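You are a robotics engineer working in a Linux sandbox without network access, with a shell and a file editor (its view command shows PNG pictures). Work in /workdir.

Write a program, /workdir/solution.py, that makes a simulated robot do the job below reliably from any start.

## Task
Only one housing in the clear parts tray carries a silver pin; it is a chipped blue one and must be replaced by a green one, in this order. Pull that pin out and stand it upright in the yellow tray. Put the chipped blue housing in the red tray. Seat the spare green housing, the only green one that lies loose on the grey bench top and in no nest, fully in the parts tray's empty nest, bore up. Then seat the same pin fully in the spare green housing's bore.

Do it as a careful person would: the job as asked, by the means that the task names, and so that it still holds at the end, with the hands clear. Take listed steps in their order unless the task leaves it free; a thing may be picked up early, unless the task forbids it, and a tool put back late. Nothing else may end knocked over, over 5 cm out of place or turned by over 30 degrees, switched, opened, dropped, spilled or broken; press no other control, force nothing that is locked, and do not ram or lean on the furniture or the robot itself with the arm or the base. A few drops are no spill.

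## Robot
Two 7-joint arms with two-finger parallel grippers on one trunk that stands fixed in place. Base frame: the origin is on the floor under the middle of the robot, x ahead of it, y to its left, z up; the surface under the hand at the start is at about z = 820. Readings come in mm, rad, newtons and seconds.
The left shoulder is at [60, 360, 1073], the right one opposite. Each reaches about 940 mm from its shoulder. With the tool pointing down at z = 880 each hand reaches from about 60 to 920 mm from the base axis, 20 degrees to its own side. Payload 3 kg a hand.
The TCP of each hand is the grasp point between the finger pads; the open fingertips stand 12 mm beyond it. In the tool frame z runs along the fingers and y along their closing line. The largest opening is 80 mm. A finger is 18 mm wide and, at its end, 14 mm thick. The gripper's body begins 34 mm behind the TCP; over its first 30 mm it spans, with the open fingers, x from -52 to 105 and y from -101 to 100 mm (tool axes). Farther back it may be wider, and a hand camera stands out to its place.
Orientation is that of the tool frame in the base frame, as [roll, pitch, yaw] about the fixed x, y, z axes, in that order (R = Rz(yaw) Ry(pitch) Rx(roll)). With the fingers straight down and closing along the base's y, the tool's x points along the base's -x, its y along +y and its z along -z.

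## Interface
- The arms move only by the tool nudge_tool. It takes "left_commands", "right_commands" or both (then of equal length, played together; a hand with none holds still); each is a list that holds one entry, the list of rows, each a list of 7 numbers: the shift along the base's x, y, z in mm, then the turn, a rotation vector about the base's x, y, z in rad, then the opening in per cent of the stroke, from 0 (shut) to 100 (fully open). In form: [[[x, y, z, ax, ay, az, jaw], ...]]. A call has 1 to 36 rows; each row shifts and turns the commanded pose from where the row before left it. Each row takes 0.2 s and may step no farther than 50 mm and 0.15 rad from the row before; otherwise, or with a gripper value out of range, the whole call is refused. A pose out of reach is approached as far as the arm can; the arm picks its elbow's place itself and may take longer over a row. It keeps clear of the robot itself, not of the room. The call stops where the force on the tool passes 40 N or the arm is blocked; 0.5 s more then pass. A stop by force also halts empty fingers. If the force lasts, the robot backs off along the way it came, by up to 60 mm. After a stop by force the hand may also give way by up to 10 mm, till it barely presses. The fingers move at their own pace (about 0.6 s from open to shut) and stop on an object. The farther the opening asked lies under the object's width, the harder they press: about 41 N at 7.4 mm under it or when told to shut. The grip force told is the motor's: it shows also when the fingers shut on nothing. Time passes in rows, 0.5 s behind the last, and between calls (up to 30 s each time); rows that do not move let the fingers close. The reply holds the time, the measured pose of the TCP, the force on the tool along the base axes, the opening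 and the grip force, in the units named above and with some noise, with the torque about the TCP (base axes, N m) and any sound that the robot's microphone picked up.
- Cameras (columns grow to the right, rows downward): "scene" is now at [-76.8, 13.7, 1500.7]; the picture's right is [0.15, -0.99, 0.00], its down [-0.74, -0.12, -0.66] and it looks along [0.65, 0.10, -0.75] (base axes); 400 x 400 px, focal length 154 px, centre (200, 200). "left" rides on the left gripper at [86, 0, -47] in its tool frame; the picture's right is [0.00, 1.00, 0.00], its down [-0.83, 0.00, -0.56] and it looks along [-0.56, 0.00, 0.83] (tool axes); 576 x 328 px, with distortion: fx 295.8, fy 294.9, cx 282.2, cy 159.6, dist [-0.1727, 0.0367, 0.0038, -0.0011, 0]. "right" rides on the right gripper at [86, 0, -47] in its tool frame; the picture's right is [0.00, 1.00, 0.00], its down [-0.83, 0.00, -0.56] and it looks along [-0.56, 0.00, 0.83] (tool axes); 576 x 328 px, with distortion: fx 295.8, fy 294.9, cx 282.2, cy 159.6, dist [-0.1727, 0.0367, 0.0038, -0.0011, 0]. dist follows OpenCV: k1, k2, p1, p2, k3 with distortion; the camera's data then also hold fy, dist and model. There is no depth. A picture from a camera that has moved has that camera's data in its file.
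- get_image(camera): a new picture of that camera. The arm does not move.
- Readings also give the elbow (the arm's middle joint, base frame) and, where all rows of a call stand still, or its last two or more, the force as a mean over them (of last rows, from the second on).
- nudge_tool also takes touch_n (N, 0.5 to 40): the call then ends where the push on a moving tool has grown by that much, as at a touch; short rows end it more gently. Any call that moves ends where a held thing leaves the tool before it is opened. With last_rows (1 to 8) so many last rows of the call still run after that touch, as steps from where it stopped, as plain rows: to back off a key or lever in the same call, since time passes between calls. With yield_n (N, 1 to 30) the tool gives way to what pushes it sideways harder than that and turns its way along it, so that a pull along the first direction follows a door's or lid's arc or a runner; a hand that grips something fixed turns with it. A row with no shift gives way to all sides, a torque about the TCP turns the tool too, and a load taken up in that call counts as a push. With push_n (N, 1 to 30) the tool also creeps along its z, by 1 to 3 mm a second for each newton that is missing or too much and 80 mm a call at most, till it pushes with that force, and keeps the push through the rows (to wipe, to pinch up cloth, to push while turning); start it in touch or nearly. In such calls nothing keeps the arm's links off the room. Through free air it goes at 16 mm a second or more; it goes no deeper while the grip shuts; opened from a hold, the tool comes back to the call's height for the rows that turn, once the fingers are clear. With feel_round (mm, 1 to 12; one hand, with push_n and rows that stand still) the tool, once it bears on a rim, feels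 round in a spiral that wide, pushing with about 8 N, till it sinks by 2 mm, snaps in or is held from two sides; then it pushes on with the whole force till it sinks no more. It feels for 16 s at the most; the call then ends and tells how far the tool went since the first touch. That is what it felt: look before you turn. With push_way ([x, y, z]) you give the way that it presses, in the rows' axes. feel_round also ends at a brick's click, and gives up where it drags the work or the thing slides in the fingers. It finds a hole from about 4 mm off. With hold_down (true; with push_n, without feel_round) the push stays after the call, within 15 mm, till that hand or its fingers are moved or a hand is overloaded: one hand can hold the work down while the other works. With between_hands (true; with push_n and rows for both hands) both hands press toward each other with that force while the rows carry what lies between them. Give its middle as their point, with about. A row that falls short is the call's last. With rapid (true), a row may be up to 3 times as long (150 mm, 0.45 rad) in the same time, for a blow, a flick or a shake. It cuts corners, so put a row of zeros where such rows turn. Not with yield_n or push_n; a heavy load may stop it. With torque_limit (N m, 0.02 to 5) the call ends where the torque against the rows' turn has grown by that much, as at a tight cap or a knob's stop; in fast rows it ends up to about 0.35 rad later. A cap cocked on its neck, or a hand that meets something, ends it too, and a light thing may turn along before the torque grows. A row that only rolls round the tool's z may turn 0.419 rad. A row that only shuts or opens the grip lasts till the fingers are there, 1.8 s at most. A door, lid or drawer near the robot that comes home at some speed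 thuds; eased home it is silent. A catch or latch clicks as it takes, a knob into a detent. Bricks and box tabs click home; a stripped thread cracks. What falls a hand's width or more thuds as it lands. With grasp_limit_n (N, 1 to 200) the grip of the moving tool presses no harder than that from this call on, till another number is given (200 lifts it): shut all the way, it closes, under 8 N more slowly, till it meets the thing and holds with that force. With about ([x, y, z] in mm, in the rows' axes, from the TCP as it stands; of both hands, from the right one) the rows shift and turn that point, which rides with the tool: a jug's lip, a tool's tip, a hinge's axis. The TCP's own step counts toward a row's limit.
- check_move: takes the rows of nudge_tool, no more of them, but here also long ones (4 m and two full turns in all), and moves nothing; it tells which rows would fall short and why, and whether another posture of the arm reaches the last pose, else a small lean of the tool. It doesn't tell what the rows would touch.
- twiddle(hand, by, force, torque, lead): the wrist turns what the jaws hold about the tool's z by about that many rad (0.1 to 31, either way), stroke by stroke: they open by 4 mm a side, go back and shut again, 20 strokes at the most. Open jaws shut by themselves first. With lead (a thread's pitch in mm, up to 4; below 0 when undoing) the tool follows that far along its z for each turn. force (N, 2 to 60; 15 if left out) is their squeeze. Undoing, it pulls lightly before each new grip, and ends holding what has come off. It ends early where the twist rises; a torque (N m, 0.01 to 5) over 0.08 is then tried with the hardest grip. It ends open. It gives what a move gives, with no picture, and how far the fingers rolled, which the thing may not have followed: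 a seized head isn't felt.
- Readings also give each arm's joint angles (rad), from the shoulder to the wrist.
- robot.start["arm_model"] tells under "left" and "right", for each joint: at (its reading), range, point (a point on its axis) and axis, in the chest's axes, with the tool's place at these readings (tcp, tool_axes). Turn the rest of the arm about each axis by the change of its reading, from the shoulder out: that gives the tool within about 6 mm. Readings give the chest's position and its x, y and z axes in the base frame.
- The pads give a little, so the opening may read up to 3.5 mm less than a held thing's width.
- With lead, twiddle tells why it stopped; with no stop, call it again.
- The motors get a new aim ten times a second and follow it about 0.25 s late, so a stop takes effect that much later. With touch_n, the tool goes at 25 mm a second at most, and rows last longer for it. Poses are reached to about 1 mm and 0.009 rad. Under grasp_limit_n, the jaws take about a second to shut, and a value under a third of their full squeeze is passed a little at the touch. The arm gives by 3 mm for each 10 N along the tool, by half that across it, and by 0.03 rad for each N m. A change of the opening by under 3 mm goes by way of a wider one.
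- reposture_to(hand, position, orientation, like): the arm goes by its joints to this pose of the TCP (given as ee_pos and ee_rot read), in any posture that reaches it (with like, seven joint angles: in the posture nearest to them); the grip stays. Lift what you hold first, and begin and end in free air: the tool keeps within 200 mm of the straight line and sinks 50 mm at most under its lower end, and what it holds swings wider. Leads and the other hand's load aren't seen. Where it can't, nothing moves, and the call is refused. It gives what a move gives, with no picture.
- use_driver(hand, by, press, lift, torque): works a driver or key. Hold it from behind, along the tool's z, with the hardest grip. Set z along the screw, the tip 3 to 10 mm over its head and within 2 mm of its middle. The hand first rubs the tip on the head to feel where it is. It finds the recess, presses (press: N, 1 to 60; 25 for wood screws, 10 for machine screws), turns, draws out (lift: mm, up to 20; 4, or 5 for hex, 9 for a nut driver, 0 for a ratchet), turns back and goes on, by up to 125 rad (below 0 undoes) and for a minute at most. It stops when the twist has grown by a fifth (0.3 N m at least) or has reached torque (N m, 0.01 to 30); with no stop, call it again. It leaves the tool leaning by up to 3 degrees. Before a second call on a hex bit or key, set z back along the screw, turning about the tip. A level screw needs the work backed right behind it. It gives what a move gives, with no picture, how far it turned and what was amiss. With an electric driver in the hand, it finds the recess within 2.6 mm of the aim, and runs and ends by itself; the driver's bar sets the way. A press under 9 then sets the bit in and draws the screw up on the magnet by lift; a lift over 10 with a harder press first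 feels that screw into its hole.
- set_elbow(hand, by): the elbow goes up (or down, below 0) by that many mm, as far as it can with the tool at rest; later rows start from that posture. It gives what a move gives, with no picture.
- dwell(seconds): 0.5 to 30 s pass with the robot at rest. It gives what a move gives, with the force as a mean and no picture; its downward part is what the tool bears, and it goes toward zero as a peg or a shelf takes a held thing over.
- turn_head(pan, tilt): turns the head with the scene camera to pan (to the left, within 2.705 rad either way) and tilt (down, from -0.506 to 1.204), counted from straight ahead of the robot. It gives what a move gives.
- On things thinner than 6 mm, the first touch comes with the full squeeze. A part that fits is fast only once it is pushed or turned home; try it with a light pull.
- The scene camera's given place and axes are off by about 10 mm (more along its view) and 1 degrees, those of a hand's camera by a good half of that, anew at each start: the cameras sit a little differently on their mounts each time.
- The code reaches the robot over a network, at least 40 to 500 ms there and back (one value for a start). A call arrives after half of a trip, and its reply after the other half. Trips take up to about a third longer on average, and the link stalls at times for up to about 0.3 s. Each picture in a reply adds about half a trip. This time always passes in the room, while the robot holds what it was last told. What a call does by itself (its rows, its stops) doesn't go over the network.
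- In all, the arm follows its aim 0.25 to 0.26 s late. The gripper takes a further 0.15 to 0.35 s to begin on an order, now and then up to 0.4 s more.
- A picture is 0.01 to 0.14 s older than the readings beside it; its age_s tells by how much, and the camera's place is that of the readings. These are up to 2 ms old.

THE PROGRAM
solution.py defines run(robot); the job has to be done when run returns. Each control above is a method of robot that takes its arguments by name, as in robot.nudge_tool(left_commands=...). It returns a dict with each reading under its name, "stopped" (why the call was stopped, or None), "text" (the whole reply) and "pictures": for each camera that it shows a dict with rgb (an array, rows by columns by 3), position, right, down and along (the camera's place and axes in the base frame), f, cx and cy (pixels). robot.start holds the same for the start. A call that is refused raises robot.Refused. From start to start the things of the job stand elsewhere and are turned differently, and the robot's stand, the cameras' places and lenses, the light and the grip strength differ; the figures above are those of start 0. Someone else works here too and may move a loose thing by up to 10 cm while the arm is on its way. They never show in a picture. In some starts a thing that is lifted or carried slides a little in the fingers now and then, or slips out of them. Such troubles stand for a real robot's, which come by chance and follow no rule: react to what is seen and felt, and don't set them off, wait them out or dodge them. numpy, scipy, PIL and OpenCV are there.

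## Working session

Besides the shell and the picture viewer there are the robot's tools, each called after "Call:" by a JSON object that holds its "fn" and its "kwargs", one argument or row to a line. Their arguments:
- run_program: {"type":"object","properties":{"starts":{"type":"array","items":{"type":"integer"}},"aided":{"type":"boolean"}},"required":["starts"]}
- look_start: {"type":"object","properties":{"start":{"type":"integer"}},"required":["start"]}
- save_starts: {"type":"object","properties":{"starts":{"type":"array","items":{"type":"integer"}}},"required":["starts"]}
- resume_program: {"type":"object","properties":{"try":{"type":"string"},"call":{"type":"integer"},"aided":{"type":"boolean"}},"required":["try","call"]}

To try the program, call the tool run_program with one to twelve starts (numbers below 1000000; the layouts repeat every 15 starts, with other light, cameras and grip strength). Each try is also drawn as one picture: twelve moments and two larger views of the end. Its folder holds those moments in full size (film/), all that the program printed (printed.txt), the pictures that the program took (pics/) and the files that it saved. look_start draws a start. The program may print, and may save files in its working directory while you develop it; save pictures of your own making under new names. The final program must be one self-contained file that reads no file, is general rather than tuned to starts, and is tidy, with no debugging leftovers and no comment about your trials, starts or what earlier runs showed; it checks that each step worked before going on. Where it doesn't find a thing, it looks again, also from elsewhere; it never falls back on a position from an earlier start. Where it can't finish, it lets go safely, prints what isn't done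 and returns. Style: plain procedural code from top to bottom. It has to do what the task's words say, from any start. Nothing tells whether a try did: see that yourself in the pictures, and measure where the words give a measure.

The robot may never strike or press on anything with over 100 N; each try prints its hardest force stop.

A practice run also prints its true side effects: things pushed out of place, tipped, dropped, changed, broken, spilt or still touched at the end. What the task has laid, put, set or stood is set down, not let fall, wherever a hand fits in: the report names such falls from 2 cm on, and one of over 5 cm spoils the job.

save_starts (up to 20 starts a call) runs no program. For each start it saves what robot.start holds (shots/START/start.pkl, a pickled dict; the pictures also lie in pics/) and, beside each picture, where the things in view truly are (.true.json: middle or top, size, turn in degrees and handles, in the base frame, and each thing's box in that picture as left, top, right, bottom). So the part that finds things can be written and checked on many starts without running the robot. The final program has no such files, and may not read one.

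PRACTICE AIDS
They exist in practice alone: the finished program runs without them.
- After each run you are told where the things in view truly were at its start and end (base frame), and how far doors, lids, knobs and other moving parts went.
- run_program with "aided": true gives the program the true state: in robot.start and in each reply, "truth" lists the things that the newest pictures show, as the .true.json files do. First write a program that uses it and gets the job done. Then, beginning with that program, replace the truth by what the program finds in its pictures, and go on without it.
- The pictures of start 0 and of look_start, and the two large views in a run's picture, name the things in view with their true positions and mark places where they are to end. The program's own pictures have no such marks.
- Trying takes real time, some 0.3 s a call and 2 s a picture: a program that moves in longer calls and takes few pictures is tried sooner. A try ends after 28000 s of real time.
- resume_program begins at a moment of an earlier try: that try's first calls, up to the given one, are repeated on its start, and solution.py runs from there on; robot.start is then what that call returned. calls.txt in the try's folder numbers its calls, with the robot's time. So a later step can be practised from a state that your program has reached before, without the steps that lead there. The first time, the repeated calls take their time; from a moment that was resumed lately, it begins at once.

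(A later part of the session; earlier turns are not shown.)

View /tmp/a.png

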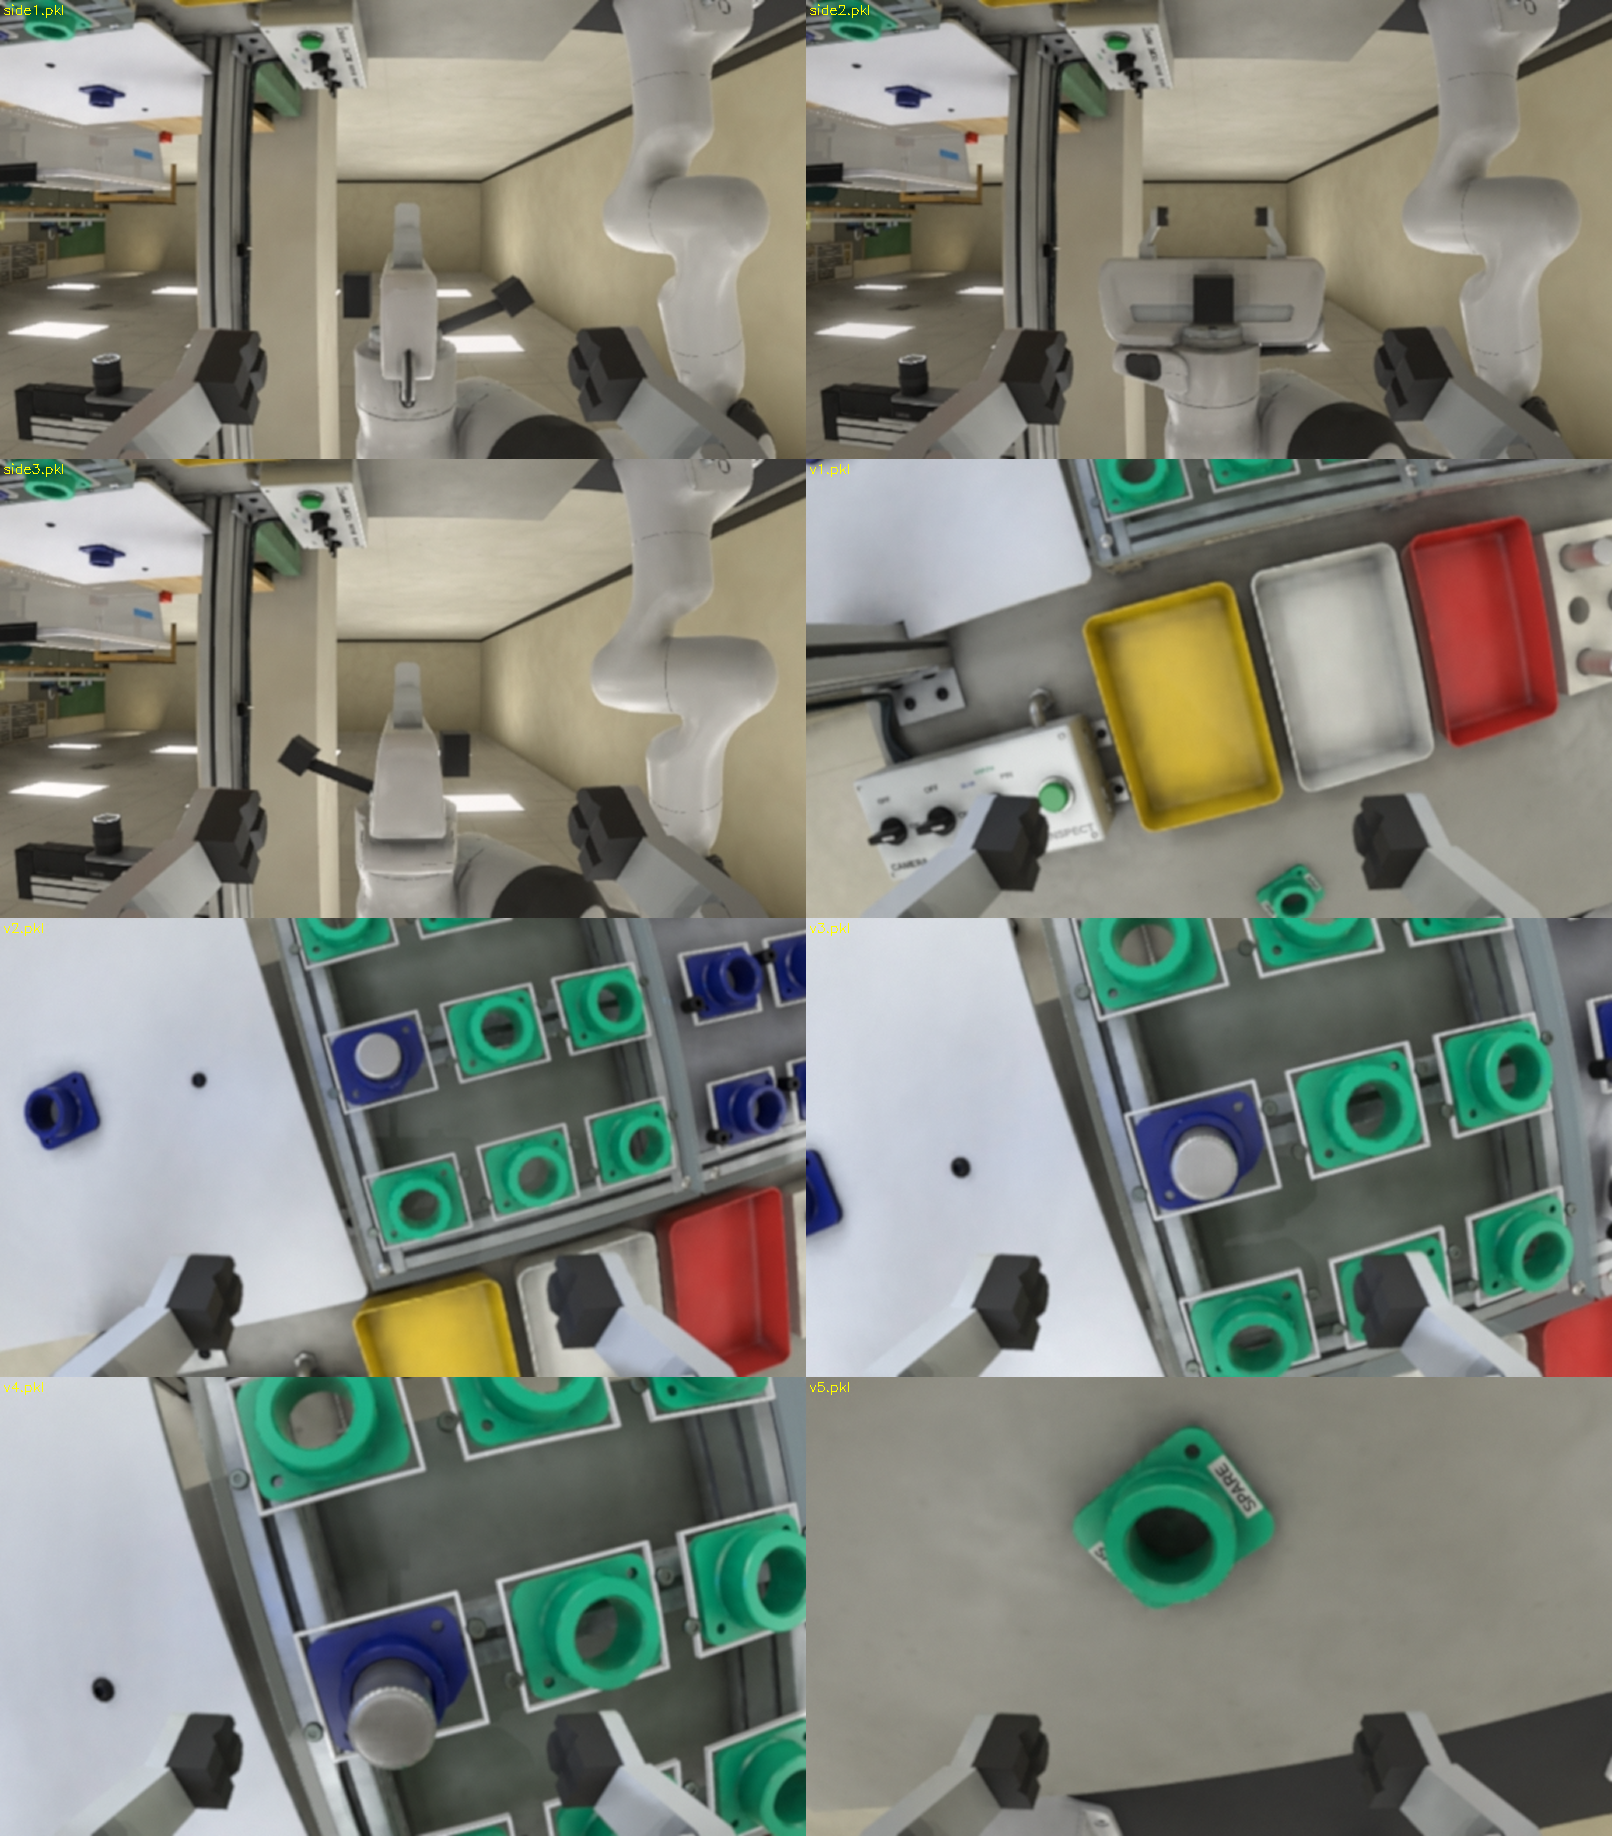

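```bash
cd /workdir/dev; cat > cam.py <<'E'
import numpy as np,cv2,pickle,json
from scipy.spatial.transform import Rotation as Rot
from scipy.optimize import least_squares
np.set_printoptions(precision=2,suppress=True,linewidth=170)
def load(f):
    d=pickle.load(open(f,'rb'));p=dict(list(d['pictures'].values())[0]);p['last']=d.get('last');p['truth']=d.get('truth');return p
def frame(p,m):
    R=np.column_stack([p['right'],p['down'],p['along']]);u,_,vt=np.linalg.svd(R);R=u@vt
    return p['position']+R@m[:3],R@Rot.from_rotvec(m[3:6]).as_matrix()
def K(p): return np.array([[p['f'],0,p['cx']],[0,p.get('fy',p['f']),p['cy']],[0,0,1.]])
def project(p,m,P):
    C,R=frame(p,m);X=(np.asarray(P,float)-C)@R;x=X[...,0]/X[...,2];y=X[...,1]/X[...,2]
    k1,k2,p1,p2,k3=p.get('dist',np.zeros(5));r=x*x+y*y;g=1+r*(k1+r*(k2+r*k3))
    return np.stack([p['f']*(x*g+2*p1*x*y+p2*(r+2*x*x))+p['cx'],p.get('fy',p['f'])*(y*g+p1*(r+2*y*y)+2*p2*x*y)+p['cy']],-1)
def norm(p,uv):
    n=cv2.undistortPointsIter(np.asarray(uv,float).reshape(-1,1,2),K(p),np.asarray(p.get('dist',np.zeros(5)),float),None,None,(3,30,1e-9)).reshape(-1,2)
    return np.c_[n,np.ones(len(n))]
def rays(p,m,uv):
    C,R=frame(p,m);d=norm(p,uv)@R.T;return C,d/np.linalg.norm(d,axis=1)[:,None]
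def onplane(p,m,uv,z):
    C,d=rays(p,m,uv);return C+d*((z-C[2])/d[:,2])[:,None]
def tri(obs,m):
    A=np.zeros((3,3));b=np.zeros(3)
    for p,uv in obs:
        C,d=rays(p,m,[uv]);M=np.eye(3)-np.outer(d[0],d[0]);A+=M;b+=M@C
    return np.linalg.solve(A,b)
def ortho(p,m,c,z,half,res):
    g=np.arange(-half,half+1e-6,res);X,Y=np.meshgrid(c[0]-g,c[1]-g,indexing='ij')
    uv=project(p,m,np.stack([X,Y,np.full_like(X,z)],-1)).astype(np.float32)
    return cv2.remap(p['rgb'],uv[...,0],uv[...,1],cv2.INTER_CUBIC)
E
cat > t1.py <<'E'
from cam import *
d='../runs/003_start2/'
P={k:load(d+k+'.pkl') for k in 'v1 v2 v3 v4 v5 v6 side1 side2'.split()}
m=np.zeros(6)
print(P['v3']['position'],P['v3']['last']['left_ee_pos'],P['v3']['age_s'])
a=[ortho(P['v5'],m,(378,95),840,50,.2),ortho(P['v6'],m,(378,95),840,50,.2),ortho(P['v4'],m,(871,49),907,50,.2)]
b=[ortho(P['v2'],m,(871,129),890,50,.2),ortho(P['v3'],m,(871,129),890,50,.2),ortho(P['v4'],m,(871,129),890,50,.2)]
cv2.imwrite('/tmp/a.png',np.vstack([np.hstack(a),np.hstack(b)])[...,::-1])
s=P['side1']
for n,uv in dict(tip=(407,204),palm=(407,258),blk=(344,275),blk2=(371,317),cam1=(514,276),cam2=(533,301),cam3=(495,295)).items():
    C,r=rays(s,m,[np.array(uv)/1.4]);print(n,C+r[0]*(169-C[1])/r[0,1]-np.array(s['last']['left_ee_pos']))
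for n,uv in dict(lens=(106,358),arm_end=(15,385),arm=(170,395)).items():
    C,r=rays(s,m,[np.array(uv)/1.4]);print(n,C+r[0]*(370-C[1])/r[0,1])
for n,uv in dict(a=(1100,262),b=(1325,262),c=(1195,275),d=(1233,275),e=(1140,256),f=(1152,208),g=(1168,208)).items():
    s=P['side2'];C,r=rays(s,m,[(np.array(uv)-(806,0))/1.4]);print(n,C+r[0]*(191-C[1])/r[0,1]-np.array(s['last']['left_ee_pos']))
E
python3 t1.py
```

```text
[ 901.   121.9 1083.3] [850.5, 136.1, 1002.1] 0.026
tip [ -9.7  -0.5 -20.6]
palm [-9.9  -0.5  24.79]
blk [42.98 -0.5  39.4 ]
blk2 [20.2  -0.5  75.03]
cam1 [-101.43   -0.5    40.18]
cam2 [-118.78   -0.5    62.01]
cam3 [-85.1   -0.5   56.38]
lens [ 874.26  370.   1275.99]
arm_end [1049.28  370.   1332.58]
arm [ 771.86  370.   1324.49]
a [91.37 -0.2  30.86]
b [-111.97   -0.2    30.3 ]
c [ 5.85 -0.2  41.96]
d [-28.1   -0.2   41.88]
e [55.08 -0.2  25.17]
f [ 44.46  -0.2  -17.86]
g [ 30.15  -0.2  -17.89]
```

View /tmp/a.png

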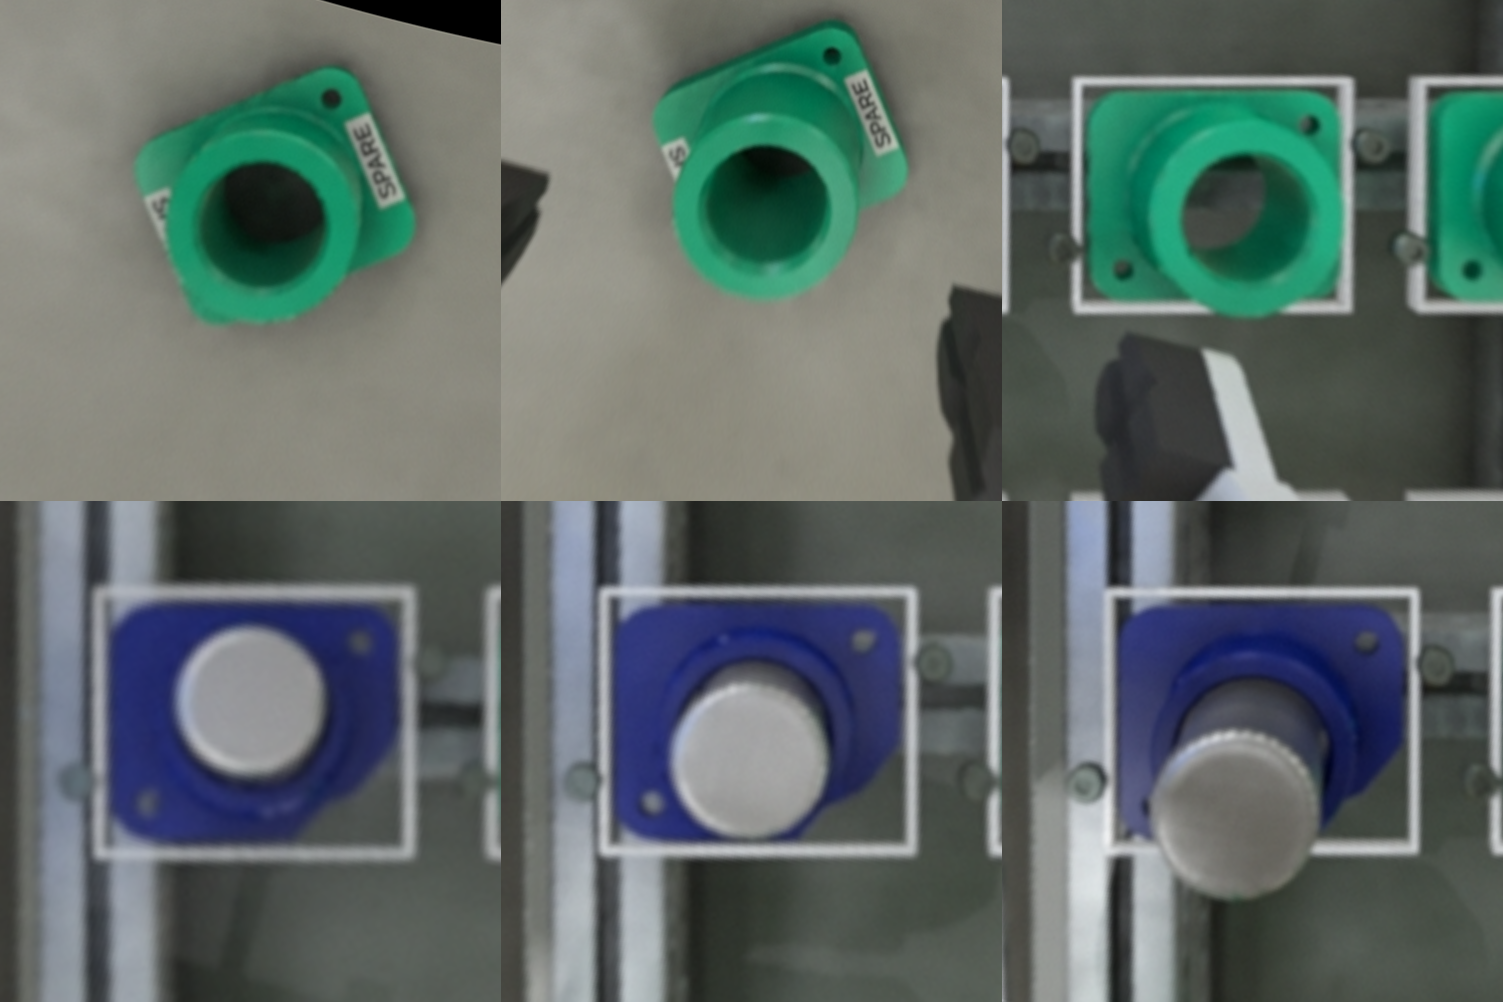

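```bash
cd /workdir; cat > dev/base.py <<'E'
import numpy as np, cv2, pickle
from scipy.spatial.transform import Rotation as Rot
np.set_printoptions(precision=2,suppress=True,linewidth=170)
S={'n':0,'cmd':{},'jaw':{'left':100,'right':100}}
rad=np.radians
def tool(psi,th):
    u=np.array([np.cos(psi),np.sin(psi),0]);z=np.array([0,0,1.])
    Z=np.sin(th)*u-np.cos(th)*z;X=np.cos(th)*u+np.sin(th)*z
    return np.column_stack([X,np.cross(Z,X),Z])
def pose(h):
    r=S['r'];return np.array(r[h+'_ee_pos']),Rot.from_euler('xyz',r[h+'_ee_rot']).as_matrix()
def init(robot):
    S['r']=robot.start;S['t']=robot.start.get('truth')
    for h in('left','right'):
        S['cmd'][h]=(pose(h)[0],np.pi if h=='left' else -np.pi,0.)
def send(robot,h,rows,tag='',**kw):
    rows=[[float(x) for x in r] for r in rows]
    r=robot.nudge_tool(**{h+'_commands':[rows]},**kw);S['r']=r
    p,psi,th=S['cmd'][h];p1,R1=pose(h)
    print('%.1f'%r['clock'],tag,h[0],np.round(p,1),'err',np.round(p1-p,1),np.round(1000*Rot.from_matrix(R1@tool(psi,th).T).as_rotvec()),r['stopped'],'q',np.array(r[h+'_joint angles']),'F',r[h+'_contact_force'],'w',r[h+'_gripper_width'],r[h+'_grasp_force'],[l for l in r['text'].split('\n') if not l.startswith(('left','right','chest','head','clock'))])
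    return r
def go(robot,h,p,psi=None,th=None,jaw=None,step=40,tail=0,**kw):
    p0,a0,t0=S['cmd'][h];p=np.array(p,float)
    psi=a0 if psi is None else psi;th=t0 if th is None else th
    if jaw is not None:S['jaw'][h]=jaw
    n=int(max(1,np.ceil(np.linalg.norm(p-p0)/step),np.ceil(np.hypot(psi-a0,th-t0)/.14)))
    Rs=[tool(a0+(psi-a0)*k/n,t0+(th-t0)*k/n) for k in range(n+1)]
    rows=[[*((p-p0)/n),*Rot.from_matrix(Rs[k+1]@Rs[k].T).as_rotvec(),S['jaw'][h]] for k in range(n)]+[[0]*6+[S['jaw'][h]]]*tail
    S['cmd'][h]=(p,psi,th)
    r=send(robot,h,rows,'go',**kw)
    if r['stopped']: S['cmd'][h]=(pose(h)[0],psi,th)
    return r
def grip(robot,h,jaw,**kw):
    S['jaw'][h]=jaw
    return send(robot,h,[[0]*6+[jaw]]*3,'grip',**kw)
def snap(robot,cam,name):
    r=robot.get_image(camera=cam);r=dict(r,last={k:v for k,v in S['r'].items() if k not in ('pictures','truth','arm_model')})
    S['t']=r.get('truth');S['n']+=1
    pickle.dump(dict(r),open('p%02d_%s.pkl'%(S['n'],name),'wb'))
    if S['t']:
        p,R=pose(cam if cam!='scene' else 'left')
        print('   snap',S['n'],name,'tcp',p,[(t['name'][:5],t['centre'],t['yaw'],t['tilt']) for t in S['t'] if t['name'][:5] in('short','chipp','spare')])
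    return r
def true(n):
    t=[t for t in S['t'] if t['name'].startswith(n)][0];return np.array(t.get('centre',t.get('top'))),rad(t['yaw'])
E
cat dev/base.py > solution.py; cat >> solution.py <<'E'
def near(a,b,per=np.pi): return b+(a-b+per/2)%per-per/2
def run(robot):
    init(robot);T=rad(28);Z=np.array([0,0,1.])
    N,nyaw=true('middle')
    h,o,sg=('left','right',1) if N[1]>0 else ('right','left',-1)
    sh=np.array([60,360*sg,1073.])
    def radial(p): return np.arctan2(p[1]-sh[1],p[0]-sh[0])
    def out(psi): return np.array([np.cos(psi),np.sin(psi),0])
    go(robot,o,[400,-480*sg,1150])
    A=radial(N)
    go(robot,h,[520,N[1]-40*sg,1120],A+sg*rad(60),rad(0),tail=2);snap(robot,h,'c0')
    go(robot,h,[720,N[1]-90*sg,1060],A+sg*rad(60),rad(28),tail=2);snap(robot,h,'c1')
    go(robot,h,[740,N[1]-60*sg,1080],A+sg*rad(0),rad(50),tail=2);snap(robot,h,'c2')
    go(robot,h,[780,N[1]-40*sg,1050],A-sg*rad(20),rad(25),tail=2);snap(robot,h,'c3')
    go(robot,h,N+Z*110-out(A)*35,A,T,tail=2);snap(robot,h,'n1')
    P=true('short')[0]
    go(robot,h,[P[0],P[1],965],jaw=65,tail=2);snap(robot,h,'n2')
    go(robot,h,[P[0],P[1],965],tail=2)
    go(robot,h,[P[0]+1,P[1],965],tail=2)
    go(robot,h,[P[0],P[1],929],step=15,tail=1);snap(robot,h,'pin_pre')
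    grip(robot,h,0);snap(robot,h,'pin_held')
    go(robot,h,[P[0],P[1],975],step=10);snap(robot,h,'pin_up')
    Y,yy=true('hold');B=radial(Y)+sg*rad(50)
    go(robot,h,[700,Y[1]-20*sg,975],A+sg*rad(20));snap(robot,h,'pin_mid')
    go(robot,h,[Y[0],Y[1],930],B,tail=1);snap(robot,h,'pin_over')
    Y,yy=true('hold')
    go(robot,h,[Y[0],Y[1],875],step=20);snap(robot,h,'pin_low')
    go(robot,h,[Y[0],Y[1],858],step=3,touch_n=4);snap(robot,h,'pin_down')
    grip(robot,h,60);snap(robot,h,'pin_free')
    go(robot,h,[Y[0],Y[1],905],step=20,tail=1);snap(robot,h,'pin_stand')
    go(robot,h,[700,Y[1]-20*sg,975],A+sg*rad(20))
    go(robot,h,N+Z*100-out(A)*35,A,T,jaw=100,tail=2);snap(robot,h,'b1')
    P=true('chip')[0]
    go(robot,h,[P[0],P[1],945],jaw=75,tail=2);snap(robot,h,'b2')
    go(robot,h,[P[0],P[1],911],step=15,tail=1);snap(robot,h,'b_pre')
    grip(robot,h,0);snap(robot,h,'b_held')
    go(robot,h,[P[0],P[1],955],step=10);snap(robot,h,'b_up')
    Y,yy=true('reject');B=radial(Y) if sg>0 else rad(-40)
    go(robot,h,[700,Y[1],955],B);snap(robot,h,'b_mid')
    go(robot,h,[Y[0],Y[1],915],B,tail=1);snap(robot,h,'b_over')
    Y,yy=true('reject')
    go(robot,h,[Y[0],Y[1],857],step=20)
    go(robot,h,[Y[0],Y[1],840],step=3,touch_n=4);snap(robot,h,'b_down')
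    grip(robot,h,70)
    go(robot,h,[Y[0],Y[1],960],step=30,tail=1);snap(robot,h,'b_lies')
    go(robot,h,N+Z*100-out(A)*35,A,T,jaw=100,tail=2);snap(robot,h,'e1')
    go(robot,h,N+Z*58,A,T,tail=2);snap(robot,h,'e2')
    go(robot,h,[600,N[1]-50*sg,1000])
    P,yaw=true('spare');B=near(A+yaw-nyaw,radial(P)+sg*rad(90))
    go(robot,h,[P[0],P[1],960]-out(B)*30,B,tail=2);snap(robot,h,'g1')
    P,yaw=true('spare');B=near(A+yaw-nyaw,B)
    go(robot,h,[P[0],P[1],880],B,jaw=75,tail=2);snap(robot,h,'g2')
    P,yaw=true('spare');B=near(A+yaw-nyaw,B)
    go(robot,h,[P[0],P[1],880],B)
    go(robot,h,[P[0],P[1],843],step=15,tail=1);snap(robot,h,'g_pre')
    grip(robot,h,0);snap(robot,h,'g_held')
    go(robot,h,[P[0],P[1],860],step=10);snap(robot,h,'g_up')
    go(robot,h,[P[0],P[1],940],step=30)
    go(robot,h,[650,N[1]-50*sg,960],A);snap(robot,h,'g_mid')
    go(robot,h,N+Z*63,tail=2);snap(robot,h,'g_over')
    P,yaw=true('spare');c=S['cmd'][h][0];d=(N-P)*[1,1,0]
    go(robot,h,c+d-Z*25,A+near(nyaw-yaw,0),step=15,tail=2);snap(robot,h,'g_low')
    go(robot,h,c+d-Z*48,step=3,touch_n=6);snap(robot,h,'g_down')
    grip(robot,h,70)
    go(robot,h,N+Z*63,step=20,tail=1);snap(robot,h,'g_in')
    go(robot,h,N+Z*100-out(A)*35,jaw=100,tail=2);snap(robot,h,'g_in2')
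    P,_=true('short');B=radial(P)+sg*rad(50)
    go(robot,h,[700,P[1]-20*sg,975],A+sg*rad(20))
    go(robot,h,[P[0],P[1],940]-out(B)*35,B,tail=2);snap(robot,h,'q1')
    P,_=true('short')
    go(robot,h,[P[0],P[1],900],jaw=65,tail=2);snap(robot,h,'q2')
    P,_=true('short')
    go(robot,h,[P[0],P[1],864],step=15,tail=1)
    grip(robot,h,0);snap(robot,h,'q_held')
    go(robot,h,[P[0],P[1],930],step=20);snap(robot,h,'q_up')
    go(robot,h,[700,P[1]-20*sg,975],A+sg*rad(20))
    go(robot,h,N+Z*85,A,tail=2);snap(robot,h,'q_over')
    P,_=true('short');G,_=true('spare');c=S['cmd'][h][0];d=(G-P)*[1,1,0]
    go(robot,h,c+d-Z*17,step=15,tail=2);snap(robot,h,'q_low')
    go(robot,h,c+d-Z*50,step=3,touch_n=6);snap(robot,h,'q_down')
    grip(robot,h,60)
    go(robot,h,N+Z*85,step=20,tail=1);snap(robot,h,'q_in')
    go(robot,h,N+Z*110-out(A)*35,jaw=100,tail=2);snap(robot,h,'q_in2')
E
```

```text
(no output)
```

Call:
{"fn": "run_program", "kwargs": {
  "starts": [2],
  "aided": true
}}

```text
start 2: the program ran to its end; ended at 141 s after 106 calls; force stops 0; side effects: none; picture: runs/004_start2/film.png
truly, at the start (base frame, mm): short aluminium pin middle [871.0, 129.0, 911.0], turned -90.0 degrees; hold tray top [590.0, 145.0, 822.0], turned -90.0 degrees; chipped bearing housing middle [871.0, 129.0, 898.0], turned -90.0 degrees; reject tray middle [590.0, -135.0, 837.0], turned -90.0 degrees; spare bearing housing middle [378.0, 95.0, 830.0], turned -67.0 degrees; middle left green nest top [871.0, 129.0, 887.0], turned -90.0 degrees; bore top [378.0, 95.0, 820.0], turned -47.0 degrees; recipe dial middle [555.0, 317.0, 880.0], turned to -45.0 degrees (shut -45.0, open 45.0); beacon switch middle [555.0, 372.0, 880.0], turned to 90.0 degrees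 (shut 0.0, open 90.0); inspect button middle [555.0, 262.0, 880.0], slid to -0.0 (shut 0.0, open 4.0); camera switch middle [555.0, 425.0, 880.0], turned to 90.0 degrees (shut 0.0, open 90.0); bearing housing middle [772.0, -218.0, 898.0], turned -90.0 degrees; bearing housing middle [772.0, -136.0, 898.0], turned -91.0 degrees; bearing housing middle [772.0, -298.0, 898.0], turned -90.0 degrees; aluminium pin middle [637.0, -249.0, 853.0], turned -90.0 degrees; aluminium pin middle [585.0, -301.0, 853.0], turned -90.0 degrees
truly, at the end (base frame, mm): short aluminium pin middle [880.0, 131.0, 925.0], turned -85.0 degrees; hold tray top [590.0, 145.0, 822.0], turned -90.0 degrees; chipped bearing housing middle [590.0, -136.0, 835.0], turned -119.0 degrees; reject tray middle [590.0, -135.0, 837.0], turned -90.0 degrees; spare bearing housing middle [871.0, 130.0, 897.0], turned -90.0 degrees; middle left green nest top [871.0, 129.0, 887.0], turned -90.0 degrees; bore top [871.0, 130.0, 887.0], turned -70.0 degrees; bearing housing middle [772.0, 129.0, 897.0], turned -91.0 degrees; bearing housing middle [871.0, 49.0, 897.0], turned -90.0 degrees; bearing housing middle [772.0, 48.0, 897.0], turned -90.0 degrees; bearing housing middle [972.0, 129.0, 897.0], turned -89.0 degrees; bearing housing middle [972.0, 49.0, 897.0], turned -90.0 degrees; bearing housing middle [871.0, -32.0, 897.0], turned -90.0 degrees; bearing housing middle [772.0, -31.0, 897.0], turned -90.0 degrees; bearing housing middle [972.0, -31.0, 897.0], turned -90.0 degrees; bearing housing middle [906.0, 374.0, 891.0], turned -85.0 degrees
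truly, parts that move: recipe dial turns from -45 (shut) to 45 (open) degrees: -45 at the start, -45 to -45 on the way, -45 at the end; beacon switch turns from 0 (shut) to 90 (open) degrees: 90 at the start, 90 to 90 on the way, 90 at the end; inspect button slides from 0 (shut) to 4 (open) mm: -0 at the start, -0 to -0 on the way, -0 at the end; camera switch turns from 0 (shut) to 90 (open) degrees: 90 at the start, 90 to 90 on the way, 90 at the end
] None q [-0.12  0.23  0.55  2.26 -1.    0.59 -1.42] F [-0.6, 1.0, 0.2] w 24.6 45.0 []
   snap 41 q_up tcp [588.7 145.6 930.8] [('short', [588.0, 145.0, 916.0], -47.0, 1), ('chipp', [590.0, -136.0, 835.0], -119.0, 0), ('spare', [870.0, 129.0, 897.0], -90.0, 0)]
126.9 go l [700. 125. 975.] err [-0.3  0.8  1.4] [-0.  2. -2.] None q [-0.21  0.43  0.6   1.95 -0.9   0.53 -2.05] F [0.9, 0.1, 0.2] w 24.6 45.1 []
129.2 go l [871. 129. 972.] err [1.  0.5 0.5] [-3.  1.  2.] None q [-0.16  0.98  0.69  1.17 -0.77  0.72 -2.79] F [-0.1, -0.5, -0.5] w 24.6 44.6 []
   snap 42 q_over tcp [872.  129.5 972.5] [('short', [871.0, 129.0, 958.0], -91.0, 1), ('chipp', [590.0, -136.0, 835.0], -119.0, 0), ('spare', [870.0, 129.0, 897.0], -90.0, 0)]
131.4 go l [870. 129. 955.] err [-0.1  0.5 -0.1] [-3.  1.  2.] None q [-0.15  0.99  0.67  1.19 -0.79  0.69 -2.78] F [-0.1, 1.3, -0.5] w 24.6 44.9 []
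   snap 43 q_low tcp [869.9 129.5 954.9] [('short', [869.0, 129.0, 941.0], -91.0, 1), ('chipp', [590.0, -136.0, 835.0], -119.0, 0), ('spare', [870.0, 129.0, 897.0], -90.0, 0)]
133.9 go l [870. 129. 922.] err [-0.2  0.3 23.4] [-3.  2.  2.] stopped in row 6 (left hand): the force on the tool changed by as much as was asked; the commanded pose now lies on the row's line, as far along as the tool got q [-0.15  1.    0.66  1.19 -0.79  0.67 -2.77] F [-0.1, -0.2, -0.2] w 24.6 45.0 ["stopped in row 6 (left hand): the force on the tool changed by as much as was asked; the commanded pose now lies on the row's line, as far along as the tool got"]
   snap 44 q_down tcp [869.8 129.3 945.4] [('short', [869.0, 129.0, 931.0], -91.0, 1), ('chipp', [590.0, -136.0, 835.0], -119.0, 0), ('spare', [870.0, 129.0, 897.0], -90.0, 0)]
136.3 grip l [869.8 129.3 945.4] err [0. 0. 0.] [-3.  2.  2.] None q [-0.15  1.    0.66  1.19 -0.79  0.67 -2.77] F [0.6, -0.6, 0.1] w 48.3 0.0 []
137.7 go l [871. 129. 972.] err [-0.3  0.8 -1.6] [-3.  2.  2.] None q [-0.16  0.98  0.68  1.18 -0.77  0.71 -2.79] F [0.2, -0.5, -0.6] w 48.3 0.0 []
   snap 45 q_in tcp [870.7 129.8 970.4] [('short', [880.0, 131.0, 925.0], -85.0, 28), ('chipp', [590.0, -136.0, 835.0], -119.0, 0), ('spare', [871.0, 130.0, 897.0], -90.0, 0)]
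139.9 go l [837.3 138.6 997. ] err [-0.4  0.4 -0.6] [-3.  1.  2.] None q [-0.25  0.82  0.71  1.4  -0.76  0.66 -2.75] F [0.0, -0.5, 0.4] w 80.1 0.1 []
   snap 46 q_in2 tcp [836.9 139.  996.4] [('short', [880.0, 131.0, 925.0], -85.0, 28), ('chipp', [590.0, -136.0, 835.0], -119.0, 0), ('spare', [871.0, 130.0, 897.0], -90.0, 0)]
```

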